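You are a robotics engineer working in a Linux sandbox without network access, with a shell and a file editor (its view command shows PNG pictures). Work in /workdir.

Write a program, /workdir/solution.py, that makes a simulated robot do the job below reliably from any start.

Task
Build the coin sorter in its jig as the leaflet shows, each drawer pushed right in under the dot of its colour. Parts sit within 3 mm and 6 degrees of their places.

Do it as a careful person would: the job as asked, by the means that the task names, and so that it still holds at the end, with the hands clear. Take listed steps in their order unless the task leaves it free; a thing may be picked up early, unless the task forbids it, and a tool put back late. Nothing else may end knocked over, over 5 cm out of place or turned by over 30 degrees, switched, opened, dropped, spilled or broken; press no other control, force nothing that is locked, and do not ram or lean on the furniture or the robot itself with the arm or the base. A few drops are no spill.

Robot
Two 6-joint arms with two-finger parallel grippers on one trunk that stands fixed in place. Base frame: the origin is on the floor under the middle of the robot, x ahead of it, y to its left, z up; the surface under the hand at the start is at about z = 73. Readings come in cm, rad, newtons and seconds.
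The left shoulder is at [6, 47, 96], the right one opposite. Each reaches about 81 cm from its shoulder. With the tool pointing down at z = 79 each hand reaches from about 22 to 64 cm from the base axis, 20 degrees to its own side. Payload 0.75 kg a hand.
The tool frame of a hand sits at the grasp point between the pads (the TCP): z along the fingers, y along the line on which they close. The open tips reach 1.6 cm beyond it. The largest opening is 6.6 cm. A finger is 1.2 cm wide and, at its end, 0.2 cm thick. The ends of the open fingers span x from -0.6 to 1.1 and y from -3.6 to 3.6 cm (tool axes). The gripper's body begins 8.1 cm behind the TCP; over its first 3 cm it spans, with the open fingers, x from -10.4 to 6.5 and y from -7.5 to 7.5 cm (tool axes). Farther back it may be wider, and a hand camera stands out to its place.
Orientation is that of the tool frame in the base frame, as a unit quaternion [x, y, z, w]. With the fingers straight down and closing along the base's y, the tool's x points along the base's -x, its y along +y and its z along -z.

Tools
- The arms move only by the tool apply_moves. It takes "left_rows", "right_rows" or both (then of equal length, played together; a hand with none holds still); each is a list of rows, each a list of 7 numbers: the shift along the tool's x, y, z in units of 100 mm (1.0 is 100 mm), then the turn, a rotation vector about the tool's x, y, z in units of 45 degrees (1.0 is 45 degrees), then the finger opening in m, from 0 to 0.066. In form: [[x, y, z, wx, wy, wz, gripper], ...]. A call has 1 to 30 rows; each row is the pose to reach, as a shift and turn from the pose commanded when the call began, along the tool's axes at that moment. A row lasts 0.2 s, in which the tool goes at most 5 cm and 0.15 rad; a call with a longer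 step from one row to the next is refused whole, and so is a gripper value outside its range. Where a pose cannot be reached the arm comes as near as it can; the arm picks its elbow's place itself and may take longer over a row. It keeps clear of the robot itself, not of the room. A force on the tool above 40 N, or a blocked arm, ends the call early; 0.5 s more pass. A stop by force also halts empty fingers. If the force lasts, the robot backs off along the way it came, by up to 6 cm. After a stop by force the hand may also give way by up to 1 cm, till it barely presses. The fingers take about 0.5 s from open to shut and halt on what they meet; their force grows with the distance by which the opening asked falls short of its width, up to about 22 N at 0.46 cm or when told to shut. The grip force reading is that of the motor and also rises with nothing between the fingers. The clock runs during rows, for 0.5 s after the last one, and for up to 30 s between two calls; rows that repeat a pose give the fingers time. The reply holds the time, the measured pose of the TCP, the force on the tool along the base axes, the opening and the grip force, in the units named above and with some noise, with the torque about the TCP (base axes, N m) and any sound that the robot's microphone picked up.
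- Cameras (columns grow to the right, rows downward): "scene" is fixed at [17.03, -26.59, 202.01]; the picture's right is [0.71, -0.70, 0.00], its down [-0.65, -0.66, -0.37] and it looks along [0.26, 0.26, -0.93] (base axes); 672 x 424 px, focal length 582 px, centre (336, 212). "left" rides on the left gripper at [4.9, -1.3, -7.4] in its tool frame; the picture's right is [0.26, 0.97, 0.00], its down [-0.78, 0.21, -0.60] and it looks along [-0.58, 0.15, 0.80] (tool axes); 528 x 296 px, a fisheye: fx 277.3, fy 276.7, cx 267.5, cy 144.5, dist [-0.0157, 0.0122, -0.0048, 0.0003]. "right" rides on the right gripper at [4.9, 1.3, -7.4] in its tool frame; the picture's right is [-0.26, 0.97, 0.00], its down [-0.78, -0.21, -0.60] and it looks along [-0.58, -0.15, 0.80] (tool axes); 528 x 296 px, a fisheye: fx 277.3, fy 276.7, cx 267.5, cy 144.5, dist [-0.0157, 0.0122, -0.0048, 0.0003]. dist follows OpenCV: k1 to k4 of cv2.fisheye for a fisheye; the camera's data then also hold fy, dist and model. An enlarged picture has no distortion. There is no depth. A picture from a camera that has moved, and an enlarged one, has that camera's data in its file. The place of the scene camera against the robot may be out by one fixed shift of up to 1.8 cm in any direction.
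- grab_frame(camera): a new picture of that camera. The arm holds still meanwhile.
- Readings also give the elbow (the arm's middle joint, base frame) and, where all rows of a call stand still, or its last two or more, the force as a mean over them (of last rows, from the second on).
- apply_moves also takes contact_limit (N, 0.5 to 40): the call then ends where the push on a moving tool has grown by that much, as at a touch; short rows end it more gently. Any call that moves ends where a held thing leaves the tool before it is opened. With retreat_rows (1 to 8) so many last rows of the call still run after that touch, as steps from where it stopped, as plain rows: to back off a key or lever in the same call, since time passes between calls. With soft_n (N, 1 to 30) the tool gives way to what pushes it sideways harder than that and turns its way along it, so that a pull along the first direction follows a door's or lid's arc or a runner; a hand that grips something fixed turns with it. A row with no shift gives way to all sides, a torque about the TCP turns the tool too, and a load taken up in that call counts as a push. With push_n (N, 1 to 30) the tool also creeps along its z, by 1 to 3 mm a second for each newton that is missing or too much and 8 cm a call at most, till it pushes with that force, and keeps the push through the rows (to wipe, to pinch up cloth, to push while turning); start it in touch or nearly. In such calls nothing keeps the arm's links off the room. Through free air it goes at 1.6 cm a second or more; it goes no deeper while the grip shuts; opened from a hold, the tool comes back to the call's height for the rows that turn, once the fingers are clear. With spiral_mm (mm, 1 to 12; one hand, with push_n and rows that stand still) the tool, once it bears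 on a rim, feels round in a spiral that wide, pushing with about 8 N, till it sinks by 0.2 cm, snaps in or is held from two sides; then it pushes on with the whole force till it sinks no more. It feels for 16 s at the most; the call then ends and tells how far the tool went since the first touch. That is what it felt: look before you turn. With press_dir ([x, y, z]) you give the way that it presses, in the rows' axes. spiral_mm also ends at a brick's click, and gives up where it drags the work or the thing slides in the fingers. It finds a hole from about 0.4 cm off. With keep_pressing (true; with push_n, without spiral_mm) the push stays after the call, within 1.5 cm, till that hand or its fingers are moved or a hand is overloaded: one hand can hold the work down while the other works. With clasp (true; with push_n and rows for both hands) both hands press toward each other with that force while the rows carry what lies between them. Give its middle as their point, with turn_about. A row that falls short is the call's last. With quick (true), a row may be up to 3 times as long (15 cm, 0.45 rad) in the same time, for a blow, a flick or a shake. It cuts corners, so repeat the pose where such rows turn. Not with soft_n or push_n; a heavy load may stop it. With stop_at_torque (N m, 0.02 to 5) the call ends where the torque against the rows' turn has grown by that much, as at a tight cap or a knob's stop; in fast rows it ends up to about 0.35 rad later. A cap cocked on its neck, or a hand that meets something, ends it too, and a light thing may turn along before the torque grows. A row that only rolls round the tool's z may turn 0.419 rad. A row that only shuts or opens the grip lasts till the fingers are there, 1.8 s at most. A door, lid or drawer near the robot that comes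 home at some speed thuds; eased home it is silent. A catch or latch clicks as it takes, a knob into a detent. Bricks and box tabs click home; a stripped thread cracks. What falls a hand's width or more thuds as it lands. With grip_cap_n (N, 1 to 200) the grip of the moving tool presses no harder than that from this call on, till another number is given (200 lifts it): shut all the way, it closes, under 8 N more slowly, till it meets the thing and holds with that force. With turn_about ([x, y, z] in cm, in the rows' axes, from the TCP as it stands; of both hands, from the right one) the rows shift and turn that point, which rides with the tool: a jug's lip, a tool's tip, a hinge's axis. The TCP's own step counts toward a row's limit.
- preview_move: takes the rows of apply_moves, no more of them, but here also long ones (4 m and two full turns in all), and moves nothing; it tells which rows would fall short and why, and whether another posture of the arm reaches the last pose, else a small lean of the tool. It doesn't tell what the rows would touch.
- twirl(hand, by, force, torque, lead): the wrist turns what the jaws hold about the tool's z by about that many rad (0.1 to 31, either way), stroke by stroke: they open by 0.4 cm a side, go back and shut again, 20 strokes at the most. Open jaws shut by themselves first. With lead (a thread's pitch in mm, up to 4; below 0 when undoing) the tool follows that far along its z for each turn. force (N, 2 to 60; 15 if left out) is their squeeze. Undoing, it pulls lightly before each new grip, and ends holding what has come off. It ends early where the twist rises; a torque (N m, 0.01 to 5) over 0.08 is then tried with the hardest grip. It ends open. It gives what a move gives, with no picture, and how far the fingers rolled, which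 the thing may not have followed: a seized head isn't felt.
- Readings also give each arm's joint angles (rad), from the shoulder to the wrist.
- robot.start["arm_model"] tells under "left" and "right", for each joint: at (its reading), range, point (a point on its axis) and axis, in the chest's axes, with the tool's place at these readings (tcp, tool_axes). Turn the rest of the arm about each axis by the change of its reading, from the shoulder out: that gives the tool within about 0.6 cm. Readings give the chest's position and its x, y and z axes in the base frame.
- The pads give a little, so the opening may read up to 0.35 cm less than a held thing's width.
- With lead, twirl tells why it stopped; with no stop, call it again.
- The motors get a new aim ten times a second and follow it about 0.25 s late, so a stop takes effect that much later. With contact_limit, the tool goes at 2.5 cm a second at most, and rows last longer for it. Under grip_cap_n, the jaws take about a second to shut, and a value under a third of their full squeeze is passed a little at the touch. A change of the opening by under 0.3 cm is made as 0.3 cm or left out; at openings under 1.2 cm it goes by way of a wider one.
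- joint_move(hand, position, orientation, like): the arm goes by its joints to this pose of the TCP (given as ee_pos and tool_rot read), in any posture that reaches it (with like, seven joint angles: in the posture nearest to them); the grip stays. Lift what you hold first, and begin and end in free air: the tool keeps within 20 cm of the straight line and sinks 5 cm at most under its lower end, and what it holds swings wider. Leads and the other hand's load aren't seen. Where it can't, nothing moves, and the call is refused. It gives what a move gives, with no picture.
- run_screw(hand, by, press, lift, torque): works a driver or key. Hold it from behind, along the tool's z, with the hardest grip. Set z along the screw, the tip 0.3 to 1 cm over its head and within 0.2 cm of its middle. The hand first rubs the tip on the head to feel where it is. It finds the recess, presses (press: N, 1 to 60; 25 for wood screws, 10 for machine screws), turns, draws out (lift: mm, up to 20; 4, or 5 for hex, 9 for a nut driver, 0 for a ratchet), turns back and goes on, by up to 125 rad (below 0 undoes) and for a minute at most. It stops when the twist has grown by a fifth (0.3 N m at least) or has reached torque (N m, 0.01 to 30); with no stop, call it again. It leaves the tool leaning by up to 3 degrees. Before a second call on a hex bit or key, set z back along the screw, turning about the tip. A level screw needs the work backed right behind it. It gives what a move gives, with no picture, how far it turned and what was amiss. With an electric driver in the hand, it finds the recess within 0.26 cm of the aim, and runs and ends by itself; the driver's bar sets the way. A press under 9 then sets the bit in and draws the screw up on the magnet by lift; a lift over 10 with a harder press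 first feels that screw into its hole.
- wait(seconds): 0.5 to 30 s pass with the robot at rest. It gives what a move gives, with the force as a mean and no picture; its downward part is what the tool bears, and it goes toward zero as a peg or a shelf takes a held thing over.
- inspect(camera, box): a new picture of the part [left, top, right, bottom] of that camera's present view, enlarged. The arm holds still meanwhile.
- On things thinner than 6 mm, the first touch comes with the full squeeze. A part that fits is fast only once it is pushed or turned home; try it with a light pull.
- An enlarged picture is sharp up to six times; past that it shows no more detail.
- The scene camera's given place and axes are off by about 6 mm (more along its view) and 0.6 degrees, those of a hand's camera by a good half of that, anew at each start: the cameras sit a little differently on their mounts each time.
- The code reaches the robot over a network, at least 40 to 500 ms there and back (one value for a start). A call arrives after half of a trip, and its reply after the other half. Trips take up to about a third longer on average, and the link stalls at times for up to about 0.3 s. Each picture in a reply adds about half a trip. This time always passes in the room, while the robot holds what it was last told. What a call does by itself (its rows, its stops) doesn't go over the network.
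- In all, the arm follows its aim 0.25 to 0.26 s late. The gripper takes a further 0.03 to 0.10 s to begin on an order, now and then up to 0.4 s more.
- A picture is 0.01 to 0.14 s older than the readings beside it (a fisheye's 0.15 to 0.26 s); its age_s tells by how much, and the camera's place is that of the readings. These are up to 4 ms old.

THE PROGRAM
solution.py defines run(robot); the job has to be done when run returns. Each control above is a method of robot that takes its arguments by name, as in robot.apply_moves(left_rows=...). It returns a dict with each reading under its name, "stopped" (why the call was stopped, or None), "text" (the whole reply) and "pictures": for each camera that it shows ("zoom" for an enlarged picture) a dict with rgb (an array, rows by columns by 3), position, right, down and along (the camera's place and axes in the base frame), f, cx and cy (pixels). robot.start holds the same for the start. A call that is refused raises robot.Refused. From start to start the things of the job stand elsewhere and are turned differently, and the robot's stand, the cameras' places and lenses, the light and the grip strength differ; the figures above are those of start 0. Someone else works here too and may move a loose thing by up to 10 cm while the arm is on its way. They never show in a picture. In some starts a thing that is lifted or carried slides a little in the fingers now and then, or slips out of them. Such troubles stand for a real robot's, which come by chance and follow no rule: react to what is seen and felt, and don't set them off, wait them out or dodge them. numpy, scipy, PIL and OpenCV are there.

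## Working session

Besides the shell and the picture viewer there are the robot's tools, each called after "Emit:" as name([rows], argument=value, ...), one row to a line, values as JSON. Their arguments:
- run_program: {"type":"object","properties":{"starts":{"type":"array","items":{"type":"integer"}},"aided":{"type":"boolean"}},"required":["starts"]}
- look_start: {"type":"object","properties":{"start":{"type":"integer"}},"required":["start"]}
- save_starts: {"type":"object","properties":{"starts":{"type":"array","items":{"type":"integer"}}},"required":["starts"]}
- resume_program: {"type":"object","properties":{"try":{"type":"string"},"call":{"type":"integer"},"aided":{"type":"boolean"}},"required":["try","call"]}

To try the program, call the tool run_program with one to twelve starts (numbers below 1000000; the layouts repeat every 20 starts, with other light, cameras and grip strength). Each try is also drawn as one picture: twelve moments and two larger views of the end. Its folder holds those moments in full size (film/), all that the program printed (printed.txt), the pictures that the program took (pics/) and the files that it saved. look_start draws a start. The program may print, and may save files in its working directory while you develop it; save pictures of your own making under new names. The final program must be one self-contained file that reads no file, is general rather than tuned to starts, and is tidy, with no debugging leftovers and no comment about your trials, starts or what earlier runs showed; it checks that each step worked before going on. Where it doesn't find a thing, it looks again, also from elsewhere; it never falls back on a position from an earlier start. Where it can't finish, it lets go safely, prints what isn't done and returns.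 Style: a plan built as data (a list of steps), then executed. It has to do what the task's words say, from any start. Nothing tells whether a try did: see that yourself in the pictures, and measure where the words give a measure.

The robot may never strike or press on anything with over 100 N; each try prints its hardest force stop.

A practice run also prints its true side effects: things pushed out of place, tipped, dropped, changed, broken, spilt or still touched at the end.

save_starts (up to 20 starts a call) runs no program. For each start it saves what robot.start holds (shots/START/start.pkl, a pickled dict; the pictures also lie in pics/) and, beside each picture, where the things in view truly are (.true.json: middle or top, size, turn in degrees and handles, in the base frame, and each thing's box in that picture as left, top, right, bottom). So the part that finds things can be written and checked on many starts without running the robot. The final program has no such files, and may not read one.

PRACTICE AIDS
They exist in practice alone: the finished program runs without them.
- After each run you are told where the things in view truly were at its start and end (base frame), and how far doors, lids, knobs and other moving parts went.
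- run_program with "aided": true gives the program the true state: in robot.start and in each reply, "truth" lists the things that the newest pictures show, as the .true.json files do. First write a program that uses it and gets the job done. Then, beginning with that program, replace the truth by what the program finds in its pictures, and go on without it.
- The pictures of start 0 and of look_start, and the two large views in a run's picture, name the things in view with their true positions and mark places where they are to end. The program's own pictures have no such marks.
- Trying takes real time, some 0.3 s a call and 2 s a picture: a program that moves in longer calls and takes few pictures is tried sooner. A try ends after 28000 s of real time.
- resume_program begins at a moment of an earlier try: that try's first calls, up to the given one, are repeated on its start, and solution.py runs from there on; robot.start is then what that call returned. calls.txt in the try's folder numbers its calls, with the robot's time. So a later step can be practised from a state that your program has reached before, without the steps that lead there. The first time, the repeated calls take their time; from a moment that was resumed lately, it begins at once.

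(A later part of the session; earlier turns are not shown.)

```bash
cd /workdir/dev; cat p2_vision.py
```

```text
# ---------------------------------------------------------------- pictures

def spots_on(corners, step):
    """Evenly spread points inside a flat face."""
    along = unit(corners[1] - corners[0])
    axes = np.array([along, np.cross(normal_of(corners), along)])
    outline = np.float32((corners - corners[0]) @ axes.T)
    low, size = outline.min(0), np.ptp(outline, axis=0)
    counts = np.maximum(1, (size / step).round().astype(int))
    lattice = low + (np.indices(counts).reshape(2, -1).T + 0.5) / counts * size
    inside = [cv2.pointPolygonTest(outline, tuple(map(float, point)), False) > 0 for point in lattice]
    return corners[0] + lattice[inside] @ axes


class Shape:
    """A rigid thing as flat faces, with points along its edges and the faces that meet there."""

    def __init__(self, *solids):
        self.faces, self.material, points, tangents, sides = [], [], [], [], []
        for solid in solids:
            first = len(self.faces)
            owner = {}
            for corners, material in solid:
                for a, b in zip(corners, np.roll(corners, -1, 0)):
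                    owner[tuple(a.round(4)), tuple(b.round(4))] = len(self.faces)
                self.faces.append(corners)
                self.material.append(material)
            for face, corners in enumerate(self.faces[first:], first):
                for a, b in zip(corners, np.roll(corners, -1, 0)):
                    count = math.ceil(norm(b - a) / 0.16)
                    points.append(a + np.outer((np.arange(count) + 0.5) / count, b - a))
                    tangents += [unit(b - a)] * count
                    sides += [(face, owner.get((tuple(b.round(4)), tuple(a.round(4))), -1))] * count
        self.points, self.tangents, self.sides = np.vstack(points), np.array(tangents), np.array(sides)
        self.normals = np.array([normal_of(corners) for corners in self.faces])
        self.anchors = np.array([corners[0] for corners in self.faces])
        self.corners = np.vstack(self.faces)
        self.starts = np.cumsum([0] + [len(corners) for corners in self.faces])
        spots = [spots_on(corners, 0.45) for corners in self.faces]
        self.spots, self.spot_face = np.vstack(spots), np.repeat(range(len(spots)), [len(s) for s in spots])
        cloud = np.vstack([self.points, self.spots])
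        self.cloud = cloud[np.unique((cloud / 0.3).round(), axis=0, return_index=True)[1]]

    def turned_to(self, eye):
        return ((eye - self.anchors) * self.normals).sum(1) > 1e-3


class Body:
    """A shape at a pose in the mat's frame."""

    def __init__(self, name, shape, T):
        self.name, self.shape, self.T = name, shape, T


def in_front(corners, near=0.4):
    kept = []
    for a, b in zip(corners, np.roll(corners, -1, 0)):
        if a[2] >= near:
            kept.append(a)
        if (a[2] >= near) != (b[2] >= near):
            kept.append(a + (b - a) * (near - a[2]) / (b[2] - a[2]))
    return np.array(kept)


def sample(image, uv):
    uv = (uv - 0.5).astype(np.float32)
    return cv2.remap(image, uv[..., 0], uv[..., 1], cv2.INTER_LINEAR, borderMode=cv2.BORDER_REPLICATE)


class View:
    """An undistorted picture and its camera's pose in the mat's frame."""

    def __init__(self, picture, T, gains):
        self.rgb = np.asarray(picture["rgb"], np.float32)
        self.f, self.centre = picture["f"], np.array([picture["cx"], picture["cy"]])
        self.size = np.array(self.rgb.shape[1::-1])
        self.T, self.hands = T, []
        self.set_gains(gains)

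    def set_gains(self, gains):
        self.gains = gains
        self.even = cv2.GaussianBlur(self.rgb * np.float32(gains), (0, 0), 0.7)
        r, g, b = cv2.split(cv2.GaussianBlur(self.even, (0, 0), 0.8))
        total = r + g + b + 3
        self.traits = ((r - b) / total, (2 * g - r - b) / total, np.log(total / sum(MAT_RGB)))
        self.likes = {}

    def like(self, material):
        """For each pixel, how much it looks like the material, from 0 to 1."""
        if material not in self.likes:
            far = sum((np.maximum(np.maximum(low - trait, trait - high), 0) / soft) ** 2
                      for trait, (low, high), soft in zip(self.traits, LOOKS[material], (0.025, 0.025, 0.15)))
            self.likes[material] = np.exp(-0.5 * far)
        return self.likes[material]

    def agreement(self, material):
        """For each pixel, how much it looks like what the map of materials has there."""
        result = np.zeros(material.shape, np.float32)
        for kind in np.flatnonzero(np.bincount(material.ravel())):
            result[material == kind] = self.like(kind)[material == kind]
        return result

    def balance(self, bodies=None):
        """Sets the colour gains so that the mat has its usual colour; with no bodies, the greenest part is the mat."""
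        warmth, greenness, _ = self.traits
        if bodies is None:
            greenness = cv2.medianBlur(greenness * (warmth < 0.12), 5)
            mat = greenness >= np.percentile(greenness, 96)
        else:
            mat = (self.render(bodies)[1] == MAT) & (greenness > 0.07) & (abs(warmth + 0.06) < 0.07)
        if mat.sum() > 1500:
            colour = np.median(self.rgb[mat], 0)
            lit = np.percentile(self.rgb[mat].sum(1), 70) / colour.sum()
            self.set_gains(np.array(MAT_RGB) / (colour * lit))

    def project(self, points):
        local = carry(inv(self.T), points)
        depth = np.maximum(local[..., 2], 1e-3)
        return local[..., :2] / depth[..., None] * self.f + self.centre, depth

    def inside(self, uv, margin):
        return ((uv > margin) & (uv < self.size - margin)).all(-1)

    def cover(self, image, points, places, nearness=None):
        """For each place (x, y, yaw), the mean of the image over the points put there; hidden ones count 0."""
        ground = (places[:, :1] + 1j * places[:, 1:2]) + np.exp(1j * places[:, 2:]) * (points[:, 0] + 1j * points[:, 1])
        uv, depth = self.project(np.dstack(np.broadcast_arrays(ground.real, ground.imag, points[:, 2])))
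        seen = self.inside(uv, 1)
        if nearness is not None:
            seen &= sample(nearness, uv) * (depth - 0.6) < 1
        return (sample(image, uv) * seen).mean(1)

    def render(self, bodies, under=None):
        """Nearness (1 / depth), material and body number of what each pixel should show.

        The bodies are drawn with the hands, or into the maps of an earlier rendering."""
        number = np.full(self.size[::-1], -1, np.int8)
        if under is None:
            under, bodies = (np.zeros(number.shape, np.float32), np.zeros(number.shape, np.uint8)), bodies + self.hands
        nearness, material = under[0].copy(), under[1].copy()
        xs, ys = (np.float32((np.arange(n) + 0.5 - c) / self.f) for n, c in zip(self.size, self.centre))
        for index, body in enumerate(bodies):
            shape, M = body.shape, inv(self.T) @ body.T
            corners, normals = carry(M, shape.corners), shape.normals @ M[:3, :3].T
            for face in np.flatnonzero(shape.turned_to(inv(M)[:3, 3])):
                ring = corners[shape.starts[face]:shape.starts[face + 1]]
                a, b, c = np.float32(normals[face] / (normals[face] @ ring[0]))
                if ring[:, 2].min() < 0.4:
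                    ring = in_front(ring)
                    if len(ring) < 3:
                        continue
                uv = ring[:, :2] / ring[:, 2:] * self.f + self.centre - 0.5
                x0, y0 = np.maximum(uv.min(0), 0).astype(int)
                x1, y1 = np.minimum(uv.max(0) + 2, self.size).astype(int)
                if x1 <= x0 or y1 <= y0:
                    continue
                mask = np.zeros((y1 - y0, x1 - x0), np.uint8)
                cv2.fillPoly(mask, [((uv - (x0, y0)) * 8).round().astype(np.int32)], 1, shift=3)
                here = np.minimum(a * xs[x0:x1] + b * ys[y0:y1, None] + c, 1 / ring[:, 2].min())
                mask = (mask > 0) & (here > nearness[y0:y1, x0:x1])
                nearness[y0:y1, x0:x1][mask] = here[mask]
                material[y0:y1, x0:x1][mask] = shape.material[face]
                number[y0:y1, x0:x1][mask] = index
        return nearness, material, number

    def across(self, points, tangents):
        """Pixels of the points, and the unit vectors across their edges."""
        uv, depth = self.project(points)
        along = unit(self.project(points + 0.01 * tangents)[0] - uv)
        return uv, along[:, ::-1] * (1, -1), depth

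    def edges(self, bodies, index, maps):
        """The visible points of a body's edges that part two unlike materials."""
        nearness, material, number = maps
        shape, T = bodies[index].shape, bodies[index].T
        front = np.append(shape.turned_to(carry(inv(T), self.T[:3, 3])), False)
        own, twin = shape.sides.T
        picked = np.flatnonzero(front[own] & (~front[twin] | (own < twin)))
        points, tangents = carry(T, shape.points[picked]), shape.tangents[picked] @ T[:3, :3].T
        uv, normal, depth = self.across(points, tangents)
        ok = self.inside(uv, 6) & (depth > 1)
        picked, points, uv, normal, depth = picked[ok], points[ok], uv[ok], normal[ok], depth[ok]
        (iu, iv), (ou, ov), (cu, cv) = ((uv + k * normal).astype(int).T for k in (2.5, -2.5, -1))
        inner, outer = material[iv, iu], material[ov, ou]
        ok = (number[iv, iu] == index) & (FAMILY[inner] != FAMILY[outer])
        ok &= nearness[cv, cu] * (depth - 0.1 - 6 * depth / self.f) < 1
        cell = (uv // 5).astype(int) @ (1, 1000) + 10 ** 6 * own[picked]
        keep = np.flatnonzero(ok)[np.unique(cell[ok], return_index=True)[1]]
        return Marks(self, points[keep], uv[keep], normal[keep], inner[keep], outer[keep], picked[keep])

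    def grid(self, maps):
        """The points of the mat's grid lines that are in plain sight."""
        clear = cv2.erode(np.uint8((maps[1] == MAT) & (self.like(MAT) > 0.3)), np.ones((9, 9), np.uint8))
        uv, normal, depth = self.across(GRID[:, :3], GRID[:, 3:])
        ok = np.flatnonzero(self.inside(uv, 8) & (depth > 1) & (depth < self.f / 9))
        ok = ok[clear[uv[ok, 1].astype(int), uv[ok, 0].astype(int)] > 0]
        ok = ok[np.unique((uv[ok] // 9).astype(int) @ (1, 1000), return_index=True)[1]]
        return Marks(self, GRID[ok, :3], uv[ok], normal[ok], None, None, ok)


class Marks:
    """Points of the model in one view, and how well the picture fits each at offsets across it."""

    def __init__(self, view, points, uv, normal, inner, outer, index):
        self.view, self.points, self.uv, self.normal = view, points, uv, normal
        self.inner, self.outer, self.index = inner, outer, index

    def profile(self, image, reach, which=slice(None)):
        uv, normal = self.uv[which], self.normal[which]
        line = uv[:, None] + np.arange(-reach, reach + 1)[:, None] * normal[:, None]
        along = normal[:, None, ::-1] * (1, -1)
        return np.mean([sample(image, line + k * along) for k in (-2, 0, 2)], 0)

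    def search(self, reach):
        """Sets fit (per point and offset) and offset (the same, refined below a pixel)."""
        steps = np.arange(-reach, reach + 1)
        self.fit = np.zeros((len(self.uv), len(steps)))
        self.offset = self.fit + steps
        if not len(self.uv):
            return self
        colour = self.profile(self.view.even, reach + 4)
        at = lambda a, k: a[:, 4 + k:a.shape[1] - 4 + k]
        if self.inner is None:
            light = np.log(colour.sum(2) + 10)
            low, peak, high = (at(light, k) - (at(light, k - 3) + at(light, k + 3)) / 2 for k in (-1, 0, 1))
            ridge = at(light, 0) - np.maximum(at(light, -4), at(light, 4))
            self.fit = 0.7 * np.clip(ridge / 0.04, 0, 1) ** 2
        else:
            for materials, sign in ((self.inner, 1), (self.outer, -1)):
                for material in np.unique(materials):
                    which = materials == material
                    like = self.profile(self.view.like(material), reach + 4, which)
                    step = at(like, 3) + at(like, 4) - at(like, -3) - at(like, -4)
                    self.fit[which] += sign * step / 4
            self.fit = np.clip(self.fit * 1.2, 0, 1) ** 2
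            contrast = unit(at(colour, 3) - at(colour, -3))
            low, peak, high = (((at(colour, k + 1) - at(colour, k - 1)) * contrast).sum(2) for k in (-1, 0, 1))
            self.fit *= np.clip(peak / 6, 0, 1)
        self.fit *= (peak >= low) & (peak > high)
        self.offset += np.clip(0.5 * (low - high) / np.minimum(low - 2 * peak + high, -1e-6), -0.5, 0.5)
        return self

    def shifts(self, T):
        """How far each point moves across its edge when T carries it, and the rates per nudge of T."""
        view = self.view
        points = carry(T, self.points)
        uv, depth = view.project(points)
        slope = np.c_[self.normal * view.f, -((uv - view.centre) * self.normal).sum(1)] / depth[:, None]
        slope = slope @ view.T[:3, :3].T
        return ((uv - self.uv) * self.normal).sum(1), slope, points

    def support(self, T=np.eye(4), within=1.5):
        """The number of points that the picture confirms."""
        near = abs(self.offset - self.shifts(T)[0][:, None]) < within
        return int(((self.fit * near).max(1, initial=0) > 0.15).sum())


def settle(marks, T, prior, stiffness, reach):
    """The pose, near prior, at which the marks (taken at pose T) best meet their edges."""
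    back, spread, information = inv(T), reach / 2, stiffness
    while True:
        information, pull = stiffness.copy(), stiffness @ gap(prior, T)
        for m in marks:
            shift, slope, points = m.shifts(T @ back)
            miss = m.offset - shift[:, None]
            weight = m.fit * np.exp(-0.5 * (miss / spread) ** 2)
            total = weight.sum(1)
            miss = (weight * miss).sum(1) / (total + 1e-9)
            weight = np.minimum(total, 1) / max(1.0, spread / 3) ** 2
            rates = np.c_[slope, np.cross(points - T[:3, 3], slope)]
            information += rates.T @ (rates * weight[:, None])
            pull += rates.T @ (weight * miss)
        T = nudged(T, np.linalg.solve(information, pull))
        if spread <= max(0.8, reach / 12):
            return T, information
        spread *= 0.8


def stiffness_of(shift, turn, axes=np.eye(3)):
    """The weight of a guess that is good to so many cm and degrees along the given axes."""
    both = np.kron(np.eye(2), axes)
    return both @ np.diag(1 / np.r_[np.ones(3) * shift, np.ones(3) * turn * DEG] ** 2) @ both.T


class Fit:
    """A fitted pose: how many edge points confirm it, what share that is, and how sure it is."""

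    def __init__(self, marks, moved, information):
        self.count = sum(m.support(moved) for m in marks)
        self.share = self.count / max(1, sum(len(m.uv) for m in marks))
        self.information = information
        self.doubt = np.sqrt(np.diag(inv(information)))

    def __repr__(self):
        return f"{self.count} points, {self.share:.0%}"


def fit_camera(view, bodies, landmarks, shift, turn, reaches):
    """Moves the view's camera till the landmarks and the grid lie where the picture shows them.

    bodies() gives all that is in sight, with what rides on the camera placed anew."""
    prior = view.T
    for reach in reaches:
        scene = bodies()
        maps = view.render(scene)
        marks = [view.edges(scene, k, maps).search(reach) for k, body in enumerate(scene) if body in landmarks]
        lines = [view.grid(maps).search(reach)] if reach <= 8 else []
        stiffness = stiffness_of(shift, turn)
        T, information = settle(marks + lines, view.T, view.T @ inv(prior) @ view.T, stiffness, reach)
        fit = Fit(marks, T @ inv(view.T), information)
        fit.grid = Fit(lines, T @ inv(view.T), information)
        view.T = view.T @ inv(T) @ view.T
    return fit


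def fit_body(views, backdrops, parts, stiffness, reaches):
    """Moves the parts as one, about the first, till the views show them where they are."""
    prior = parts[0].T
    for reach in reaches:
        marks = []
        for view, backdrop in zip(views, backdrops):
            maps = view.render(parts, backdrop)
            marks += [view.edges(parts, k, maps).search(reach) for k in range(len(parts))]
        T, information = settle(marks, parts[0].T, prior, stiffness, reach)
        moved = T @ inv(parts[0].T)
        for part in parts:
            part.T = moved @ part.T
    return Fit(marks, moved, information)


def lattice(*axes):
    return np.stack(np.meshgrid(*axes, indexing="ij"), -1).reshape(-1, len(axes))


def best_places(score, centre, span, step, count=1):
    """The few best places (x, y, yaw) within span of the centre, each as (score, pose)."""
    step = np.array(step)
    places = centre + lattice(*(np.arange(-a, a + b / 2, b) for a, b in zip(span, step)))
    scores = np.concatenate([score(some) for some in np.array_split(places, len(places) // 2000 + 1)])
    around, found = lattice(*[np.arange(-2, 3)] * 3) * step, []
    for _ in range(count):
        place = places[scores.argmax()]
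        apart = np.c_[places[:, :2] - place[:2], np.angle(np.exp(1j * (places[:, 2] - place[2])))]
        scores[(abs(apart) < 2.5 * step).all(1)] = -np.inf
        for scale in (0.5, 0.25, 0.1):
            near = place + scale * around
            place = near[score(near).argmax()]
        found.append((score(place[None])[0], pose((*place[:2], 0), Z * place[2])))
    return sorted(found, key=lambda pair: -pair[0])
```

```bash
cd /workdir/dev; cat p3_arm.py
```

```text
# ---------------------------------------------------------------- arms

WIDEST = 6.6


class Trouble(Exception):
    """A step did not go as planned."""


def pose_in(reply, side):
    T = np.eye(4)
    T[:3, :3] = Rotation.from_quat(reply[side + "_tool_rot"]).as_matrix()
    T[:3, 3] = reply[side + "_ee_pos"]
    return T


def camera_pose(picture):
    T = np.eye(4)
    T[:3, :3] = Rotation.from_matrix(np.array([picture[k] for k in ("right", "down", "along")]).T).as_matrix()
    T[:3, 3] = picture["position"]
    return T


class Chain:
    """The six joints of an arm, in the base frame."""
    USED = [0, 1, 3, 4, 5, 6]
    HAND, STRETCH = 20.0, 60.1  # wrist to grasp point; shoulder to wrist with a straight arm

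    def __init__(self, start, side):
        model = start["arm_model"][side]
        chest = camera_pose(dict(zip(("right", "down", "along"), start["chest axes"]), position=start["chest position"]))
        self.zero, self.limits = (np.array(model[k])[self.USED] for k in ("at", "range"))
        self.points = carry(chest, np.array(model["point"])[self.USED])
        self.axes = unit(np.array(model["axis"])[self.USED]) @ chest[:3, :3].T
        self.tool = chest @ camera_pose(dict(zip(("right", "down", "along"), model["tool_axes"]), position=model["tcp"]))
        self.shoulder = self.points[1]

    def forward(self, joints):
        """The tool's pose, and its rates per joint."""
        turns = Rotation.from_rotvec(self.axes * (joints - self.zero)[:, None]).as_matrix()
        R, shift, axes, points = np.eye(3), np.zeros(3), [], []
        for turn, point, axis in zip(turns, self.points, self.axes):
            axes.append(R @ axis)
            points.append(R @ point + shift)
            R = R @ turn
            shift = points[-1] - R @ point
        T = np.eye(4)
        T[:3, :3], T[:3, 3] = R @ self.tool[:3, :3], R @ self.tool[:3, 3] + shift
        return T, np.hstack([np.cross(axes, T[:3, 3] - np.array(points)), axes]).T

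    def stretch(self, T):
        return norm(T[:3, 3] - self.HAND * T[:3, 2] - self.shoulder)

    def posture(self, goal):
        """The joints for a pose with the elbow up and the hand bent down; None where there are none."""
        wrist = goal[:3, 3] - self.HAND * goal[:3, 2] - self.shoulder
        ahead = np.cross(self.axes[1], Z)
        waist = self.zero[0] + self.axes[0, 2] * math.atan2(np.cross(ahead, wrist)[2], ahead @ wrist)
        joints = np.array([waist, 0.5, 1.3, 0, 1.2, 0])
        T, rates = self.forward(joints)
        joints[5] = turn_of(goal @ inv(T)) @ rates[3:, 5]
        joints = self.solve(goal, joints)
        if joints is None:
            return None
        if joints[4] < 0:
            joints[3:] = joints[3] + math.pi, -joints[4], joints[5] + math.pi
        return (joints + math.pi) % (2 * math.pi) - math.pi

    def solve(self, goal, joints):
        """The joints for a pose, from joints near them; None where there are none."""
        if self.stretch(goal) > self.STRETCH - 0.15:
            return None
        for _ in range(40):
            T, rates = self.forward(joints)
            step = np.linalg.solve(rates.T @ rates + 1e-5 * np.eye(6), rates.T @ gap(goal, T))
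            joints = joints + step * min(1, 0.3 / (abs(step).max() + 1e-9))
            if abs(step).max() < 1e-3:
                return joints
        return None

    def margin(self, joints):
        return min((joints - self.limits[:, 0]).min(), (self.limits[:, 1] - joints).min())


class Arm:
    """One arm. Its poses are those of the true tool in the mat's frame."""
    # How far the command has to lead each joint before it turns backward or forward (rad).
    LEAD = np.array([[-.0025, -.025, -.005, -.002, -.002, -.002], [.0025, .007, .005, .002, .002, .002]])
    STIFFNESS = np.array([280, 185, 215, 70, 130, 60]) * 100.0  # N cm per rad

    def __init__(self, robot, side):
        self.robot, self.side = robot, side
        self.chain = Chain(robot.start, side)
        self.base = np.eye(4)           # the base in the mat's frame
        self.offsets = np.zeros(6)      # what the joints truly are beyond their readings
        self.residue = np.zeros(6)      # the nudge that these two left unexplained at the last look
        self.doubt = np.diag(np.array([2, 2, 1.2, .01, .01, .04] + [.01, .01, .015, .035, .035, .035]) ** 2)
        self.mount = np.eye(4)          # the correction of the camera's place on the hand
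        self.gains, self.looks = np.ones(3), 0
        self.held, self.hold, self.held_width = None, None, 0.0
        self.opening = min(robot.start[side + "_width"], WIDEST)
        self.lead, self.load = self.LEAD.mean(0), np.zeros(6)
        self.note(robot.start)
        self.lens = inv(self.read) @ camera_pose(robot.start["pictures"][side])

    def note(self, reply):
        self.read = pose_in(reply, self.side)
        self.width, self.force = reply[self.side + "_width"], np.array(reply[self.side + "_wrist_force"])
        joints = np.array(reply[self.side + "_joint angles"])[Chain.USED]
        finer = self.chain.solve(self.read, joints)
        self.joints = joints if finer is None or abs(finer - joints).max() > 0.02 else finer

    def tool_at(self, joints):
        return nudged(self.base @ self.chain.forward(joints + self.offsets)[0], self.residue)

    @property
    def tool(self):
        return self.tool_at(self.joints)

    @property
    def shoulder(self):
        return carry(self.base, self.chain.shoulder)

    def learn(self, tool):
        """Takes in that the tool was seen at this pose."""
        self.residue, self.looks = np.zeros(6), self.looks + 1
        rates = np.kron(np.eye(2), self.base[:3, :3]) @ self.chain.forward(self.joints + self.offsets)[1]
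        swing = np.cross(np.eye(3), self.tool[:3, 3] - self.base[:3, 3]).T
        rates = np.hstack([np.block([[np.eye(3), swing], [np.zeros((3, 3)), np.eye(3)]]), rates])
        noise = inv(stiffness_of(0.12, 0.35))
        gain = self.doubt @ rates.T @ inv(rates @ self.doubt @ rates.T + noise)
        step = gain @ gap(tool, self.tool)
        self.doubt = self.doubt - gain @ rates @ self.doubt + 1e-7 * np.eye(12)
        self.base, self.offsets = nudged(self.base, step[:6]), self.offsets + step[6:]
        self.residue = gap(tool, self.tool)

    def joints_for(self, tool, near=None):
        """The readings at which the tool has this pose; None where it is out of reach."""
        T = inv(self.base) @ nudged(tool, -self.residue)
        joints = self.chain.posture(T) if near is None else self.chain.solve(T, near + self.offsets)
        return joints - self.offsets if joints is not None and self.chain.margin(joints - self.offsets) > 0 else None

    def spare(self, tool):
        """How much reach is left at this pose (cm); below 0 where the arm can't take it."""
        spare = Chain.STRETCH - self.chain.stretch(inv(self.base) @ tool)
        joints = self.joints_for(tool)
        return min(spare, -0.1 if joints is None else 40 * self.chain.margin(joints))

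    def route(self, stops):
        """Joint angles along a way by the joints through the stops; None where one is out of reach."""
        way = [self.joints]
        for stop in stops:
            start, end = way[-1], self.joints_for(stop)
            if end is None:
                return None
            step = gap(self.tool_at(end), self.tool_at(start))
            count = math.ceil(max(norm(step[:3]) / 2.5, norm(step[3:]) / 0.1, abs(end - start).max() / 0.15, 1))
            way += [start + (end - start) * k / count for k in range(1, count + 1)] + [end]
        return way[1:-1]

    def move(self, goal, pace=3.0, push=(0, 0, 0), rows=1):
        """Goes straight to the goal, and leans on what it meets there with the force push."""
        start, way = self.tool, [self.joints]
        step = gap(goal, start)
        count = math.ceil(max(norm(step[:3]) / pace, norm(step[3:]) / 0.05, rows))
        for k in range(1, count + 1):
            way.append(self.joints_for(nudged(start, step * k / count), way[-1]))
            if way[-1] is None:
                raise Trouble(f"the {self.side} arm can't reach that far")
        self.follow(way[1:], push)

    def follow(self, way, push=(0, 0, 0)):
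        """Moves through the joint angles, with the lead that friction and the push call for."""
        load = self.chain.forward(way[-1])[1][:3].T @ self.base[:3, :3].T @ push / self.STIFFNESS
        start, lead, aims = self.joints, np.clip(self.lead, *self.LEAD), []
        before = start + self.load
        for k, joints in enumerate(way, 1):
            aim = joints + self.load + (load - self.load) * k / len(way)
            turning = np.clip((aim - before) / 0.001, -1, 1)
            lead = lead + abs(turning) * (np.where(turning > 0, self.LEAD[1], self.LEAD[0]) - lead)
            aims.append(aim + lead)
            before = aim
        self.play(aims, 1)
        self.lead, self.load = self.lead + self.load - load, load
        if not load.any():
            followed = (self.joints - start) * np.sign(turning) > 0.004
            self.lead = np.clip(np.where(followed, lead, self.lead), *self.LEAD)

    def play(self, aims, rest, **options):
        """Sends joint aims as rows, in as few calls as they fit in."""
        last = self.chain.forward(self.joints + self.lead + self.load)[0]
        poses = [last]
        for aim in aims:
            step = gap(self.chain.forward(aim)[0], poses[-1])
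            count = math.ceil(max(norm(step[:3]) / 4.5, norm(step[3:]) / 0.14, 1e-6))
            poses += [nudged(poses[-1], step * k / count) for k in range(1, count + 1)]
        poses = poses[1:] + poses[-1:] * rest
        while poses:
            steps = [inv(last) @ T for T in poses[:30]]
            rows = [[*map(float, T[:3, 3] / 10), *map(float, turn_of(T) / (45 * DEG)), round(self.opening / 100, 4)]
                    for T in steps]
            reply = self.robot.apply_moves(**{self.side + "_rows": rows}, **options)
            last, poses = poses[len(rows) - 1], [] if reply["stopped"] else poses[30:]
        self.note(reply)
        self.lead = aims[-1] - self.joints - self.load
        if reply["stopped"]:
            self.lead, self.load = self.LEAD.mean(0), np.zeros(6)
        if self.held and self.width < self.held_width / 2:
            part, self.held = self.held, None
            part.T = None
            raise Trouble(f"the {part.name} slipped out of the fingers")
        if reply["stopped"]:
            raise Trouble(f"the {self.side} arm was stopped: {reply['stopped']}")

    def grip(self, opening, force=200):
        self.opening = opening
        self.play([self.joints + self.lead + self.load], 5, grip_cap_n=force)

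    def settle(self, goal, point=(0, 0, 0), within=0.1, tries=5):
        """Moves till the given point of the tool is at its goal; height counts less."""
        for _ in range(tries):
            miss = carry(goal, point) - carry(self.tool, point)
            if norm(miss * (1, 1, 0.3)) < within and norm(gap(goal, self.tool)[3:]) < 0.5 * DEG:
                return
            self.move(goal, pace=1.5)
```

```bash
cd /workdir/dev; cat p4_world.py
```

```text
# ---------------------------------------------------------------- what the robot knows

FINGERS = {side: Shape(*finger_solids(side)) for side in (1, -1)}
PALM = Shape(plate(rect(-10.4, 6.5, -7.5, 7.5), 2, -11.1, -8.1, BLACK), plate(rect(-4, 4, -4, 4), 2, -24, -11.1, BLACK))
WALL, RACK, CHUTE = Shape(*wall_solids()), Shape(*rack_solids()), Shape(*chute_solids())
DOWN = pose(turn=(0, math.pi, 0))
HALF_TURN = pose(turn=Z * math.pi)


def hand(position, pitch=0.0, yaw=0.0):
    """A tool pose that leans from straight down toward +x by pitch, and is then turned by yaw (degrees)."""
    return pose(position, Z * yaw * DEG) @ pose(turn=-Y * pitch * DEG) @ DOWN


def raised(T, by):
    return pose(Z * by) @ T


def backed(tool, by):
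    return tool @ pose(-Z * by)


def find_mat(view, centre, span, step):
    """Where the view shows the mat with the plinth on it: how well they fit there, and their pose."""
    green = flat(lattice(np.linspace(-15, 15, 11), np.linspace(-31, 31, 21)), 2, 0)
    green = green[(abs(carry(inv(JIG_ON_MAT), green)[:, :2]) > (6, 11)).any(1)]
    blue = carry(JIG_ON_MAT, flat(lattice(np.linspace(-5.2, 4, 6), np.linspace(-10.2, 10.2, 11)), 2, DECK))
    return best_places(lambda places: view.cover(view.like(MAT), green, places)
                       + view.cover(view.like(BLUE), blue, places), centre, span, step)[0]


class Part(Body):
    """A loose piece of the kit. Its pose is None while its place is not known; its seat is set once it is built in."""

    def __init__(self, name, shape, colours, rests):
        super().__init__(name, shape, None)
        self.colours, self.rests = colours, rests
        self.seat = self.home = None


class World:
    """The things on the mat as last seen, and the looks that keep them up to date."""

    def __init__(self, robot):
        self.robot = robot
        self.arms = [Arm(robot, side) for side in ("left", "right")]
        self.mat = Body("mat", Shape(*mat_solids()), np.eye(4))
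        self.plinth = Body("plinth", Shape(*plinth_solids()), JIG_ON_MAT)
        self.fixtures = [self.mat, self.plinth, Body("jig", Shape(*jig_solids()), JIG_ON_MAT)]
        self.chute = Part("chute", CHUTE, (CARD, RAMP), [np.eye(4)])
        self.walls = [Part("wall", WALL, (CARD, FLUTE), [np.eye(4)]) for _ in SLOTS]
        self.drawers = {colour: Part(name + " drawer", Shape(*drawer_solids(colour)), (colour,), [np.eye(4)])
                        for colour, name in ((RED, "red"), (YELLOW, "yellow"), (WHITE, "white"))}
        self.parts = [self.chute, *self.drawers.values(), *self.walls]

    def holder(self, part):
        return next((arm for arm in self.arms if arm.held is part), None)

    def fingers(self, arm, tool):
        return [Body("finger", shape, tool @ pose(Y * side * arm.width / 2)) for side, shape in FINGERS.items()]

    def bodies(self):
        """All whose place is known, with what the hands carry brought up to date."""
        for arm in self.arms:
            if arm.held:
                arm.held.T = arm.tool @ arm.hold
        return self.fixtures + [part for part in self.parts if part.T is not None]

    def ride(self, view, looker):
        """The bodies in a view, with the looker's fingers and load placed by the view's camera."""
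        bodies, view.hands = self.bodies(), []
        for arm in self.arms:
            tool = view.T @ inv(view.on_hand) if arm is looker else arm.tool
            view.hands += self.fingers(arm, tool)
            if arm.held:
                arm.held.T = tool @ arm.hold
        return bodies

    def picture(self, arm, target, radius):
        """An undistorted view of the ball round the target."""
        way = carry(inv(arm.tool @ arm.lens), target)
        lens = self.robot.start["pictures"][arm.side]
        height, width = lens["rgb"].shape[:2]
        u, v = (lens["cx"], lens["cy"]) + lens["f"] * math.atan2(math.hypot(*way[:2]), way[2]) * unit(way[:2])
        half = min(lens["f"] * math.atan2(radius, norm(way)), width / 2 - 2)
        u, v = np.clip(u, half, width - 1 - half), np.clip(v, 8, height - 9)
        box = [u - half, v - min(v, height - 1 - v, half), u + half, v + min(v, height - 1 - v, half)]
        picture = self.robot.inspect(camera=arm.side, box=[int(k) for k in box])["pictures"]["zoom"]
        on_hand = arm.mount @ inv(arm.read) @ camera_pose(picture)
        view = View(picture, arm.tool @ on_hand, arm.gains)
        view.on_hand = on_hand
        view.balance(self.ride(view, arm))
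        return view

    def register(self, arm, view, doubt, unsure=()):
        """Fits the view's camera to the things at rest, and learns from it where the hand truly is."""
        landmarks = [body for body in self.bodies() if body not in unsure and not self.holder(body)]
        reaches = [reach for reach in (30, 14, 7, 4) if reach < max(40 * doubt, 10)]
        view.fit = fit_camera(view, lambda: self.ride(view, arm), landmarks, doubt, 3 * doubt, reaches)
        return view

    def look(self, arm, target, radius, unsure=()):
        view = self.picture(arm, target, radius)
        prior = view.T
        for doubt in (0.4, 1.0):
            view.T = prior
            if self.register(arm, view, doubt, unsure).fit.share > 0.6 and view.fit.count > 80:
                arm.learn(view.T @ inv(view.on_hand))
                break
            print("POOR LOOK", view.fit, view.fit.grid)  #D
        else:
            view.T = prior
        view.balance(self.ride(view, arm))
        arm.gains = view.gains
        return view

    def locate(self, picture):
        """Places the robot against the mat by a picture of the scene camera."""
        level = pose(-Z * (TABLE + BOARD))
        view = View(picture, level @ camera_pose(picture), np.ones(3))
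        view.balance()
        fit, T = find_mat(view, (55, 0, 0), (30, 45, 80 * DEG), (3, 3, 10 * DEG))
        for arm in self.arms:
            arm.base = inv(T) @ level
        return fit

    def overview(self, arm):
        """A wide view of the mat that doesn't count on the hand being just where it is thought to be; None if it fails."""
        view = self.picture(arm, (-2, arm.tool[1, 3], 0), 34)
        if not arm.looks:
            view.balance()
            T = find_mat(view, (0, 0, 0), (9, 9, 12 * DEG), (1.5, 1.5, 4 * DEG))[1]
            view.T, arm.base = inv(T) @ view.T, inv(T) @ arm.base
            view.balance(self.ride(view, arm))
        self.register(arm, view, 1.5, [part for part in self.parts if part.seat is None])
        print("overview", arm.side, view.fit, view.fit.grid, view.gains, view.f)  #D
        if view.fit.share < 0.5 or view.fit.grid.share < 0.7:
            return None
        arm.learn(view.T @ inv(view.on_hand))
        view.balance(self.ride(view, arm))
        arm.gains = view.gains
        return view

    def backdrops(self, part, views):
        """What each view should show without the part."""
        return [view.render([body for body in self.bodies() if body is not part]) for view in views]

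    def measure(self, part, views, shift, turn, reaches=(14, 7, 4), backdrops=None):
        """Fits a part to the views, from where it is thought to be."""
        fit = fit_body(views, backdrops or self.backdrops(part, views), [part], stiffness_of(shift, turn), reaches)
        if self.holder(part):
            self.holder(part).hold = inv(self.holder(part).tool) @ part.T
        return fit

    def weigh(self, part, views, backdrops, reaches):
        """Fits a resting part; tells how much of the views it then explains, 0 if they don't show it there."""
        fit = self.measure(part, views, (0.5, 0.5, 0.03), (0.3, 0.3, 6), reaches, backdrops)
        gained = []
        for view, backdrop in zip(views, backdrops):
            _, material, number = view.render([part], backdrop)
            gained.append((view.agreement(material) - view.agreement(backdrop[1]))[number == 0])
        gained = np.concatenate(gained)
        print("   ", part.name, fit, int(gained.sum()), round(gained.sum() / max(1, len(gained)), 2), P(part.T))  #D
        return gained.sum() * fit.share if fit.share > 0.4 and gained.sum() > 0.2 * len(gained) else 0

    def guesses(self, part, views, backdrops):
        """The likeliest poses of a part, by its colours where nothing known explains them."""
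        gains = [1.5 * np.max([view.like(colour) for colour in part.colours], 0) - view.agreement(backdrop[1]) - 0.5
                 for view, backdrop in zip(views, backdrops)]
        gains = [(gain + cv2.dilate(gain, np.ones((5, 5), np.uint8))) / 2 for gain in gains]
        cloud = np.random.default_rng(0).permutation(part.shape.cloud)[:150]

        def total(points, places):
            return sum(view.cover(gain, points, places, backdrop[0])
                       for view, gain, backdrop in zip(views, gains, backdrops))

        def score(points, places):
            scores = total(points[:8], places)
            worth = scores > 0.2
            if worth.any():
                scores[worth] = total(points, places[worth])
            return scores

        found = [(fit, T @ rest) for rest in part.rests for fit, T in best_places(
            lambda places: score(carry(rest, cloud), places), (-3, 0, 0), (19, 36, math.pi), (0.8, 0.8, 15 * DEG), 5)]
        found.sort(key=lambda guess: -guess[0])
        return [T for fit, T in found[:4] if fit > max(0.2, 0.7 * found[0][0])]

    def find(self, part, views):
        """Searches the views for a part. Its pose stays None if they don't show it."""
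        backdrops = self.backdrops(part, views)
        best, most = None, 0
        guesses = self.guesses(part, views, backdrops)
        for part.T in guesses + [T @ HALF_TURN for T in guesses[:1]]:
            weight = self.weigh(part, views, backdrops, (7, 4))
            if weight > most:
                best, most = part.T, weight
        part.T = best

    def calibrate(self, arm):
        """Learns from the fingers in its picture how the camera sits on the hand."""
        view = self.picture(arm, carry(arm.tool, (0, 0, 0)), 4.5)
        fingers, view.hands = self.fingers(arm, arm.tool), []
        before = fingers[0].T
        across = stiffness_of((0.3, 0.3, 0.02), 0.03, view.T[:3, :3])
        fit = fit_body([view], [view.render(self.bodies())], fingers, across, (40, 20, 10, 5))
        if fit.share > 0.4:
            true = fingers[0].T @ inv(before) @ arm.tool
            arm.mount = inv(true) @ arm.tool @ arm.mount
            arm.learn(true)
        print("calibrate", arm.side, fit, arm.mount[:3, 3]); show(self, view, "fingers", fingers)  #D

    def cloud(self, arm, width):
        """Points on a hand and its load, in the tool's frame."""
        points = [PALM.cloud[::4]] + [shape.cloud[::2] + Y * side * width / 2 for side, shape in FINGERS.items()]
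        return np.vstack(points + ([carry(arm.hold, arm.held.shape.cloud[::2])] if arm.held else []))

    def room(self, arm, tools, width=None, ignore=()):
        """For each tool pose, the distance from the hand and its load to other things (6 at most)."""
        own = self.cloud(arm, arm.width if width is None else width)
        points = np.array([carry(tool, own) for tool in tools])
        things = [carry(body.T, body.shape.cloud) for body in self.bodies()[1:]
                  if not self.holder(body) and body not in ignore]
        things += [carry(other.tool, self.cloud(other, other.width)) for other in self.arms
                   if other is not arm and other not in ignore]
        apart = cKDTree(np.vstack(things)).query(points, distance_upper_bound=6)[0]
        behind = 17 + 0.25 * points[..., 2] - points[..., 0]  # the leaflet leans back from the board's far edge
        return np.min([apart, points[..., 2], behind], (0, 2)).clip(max=6)
```

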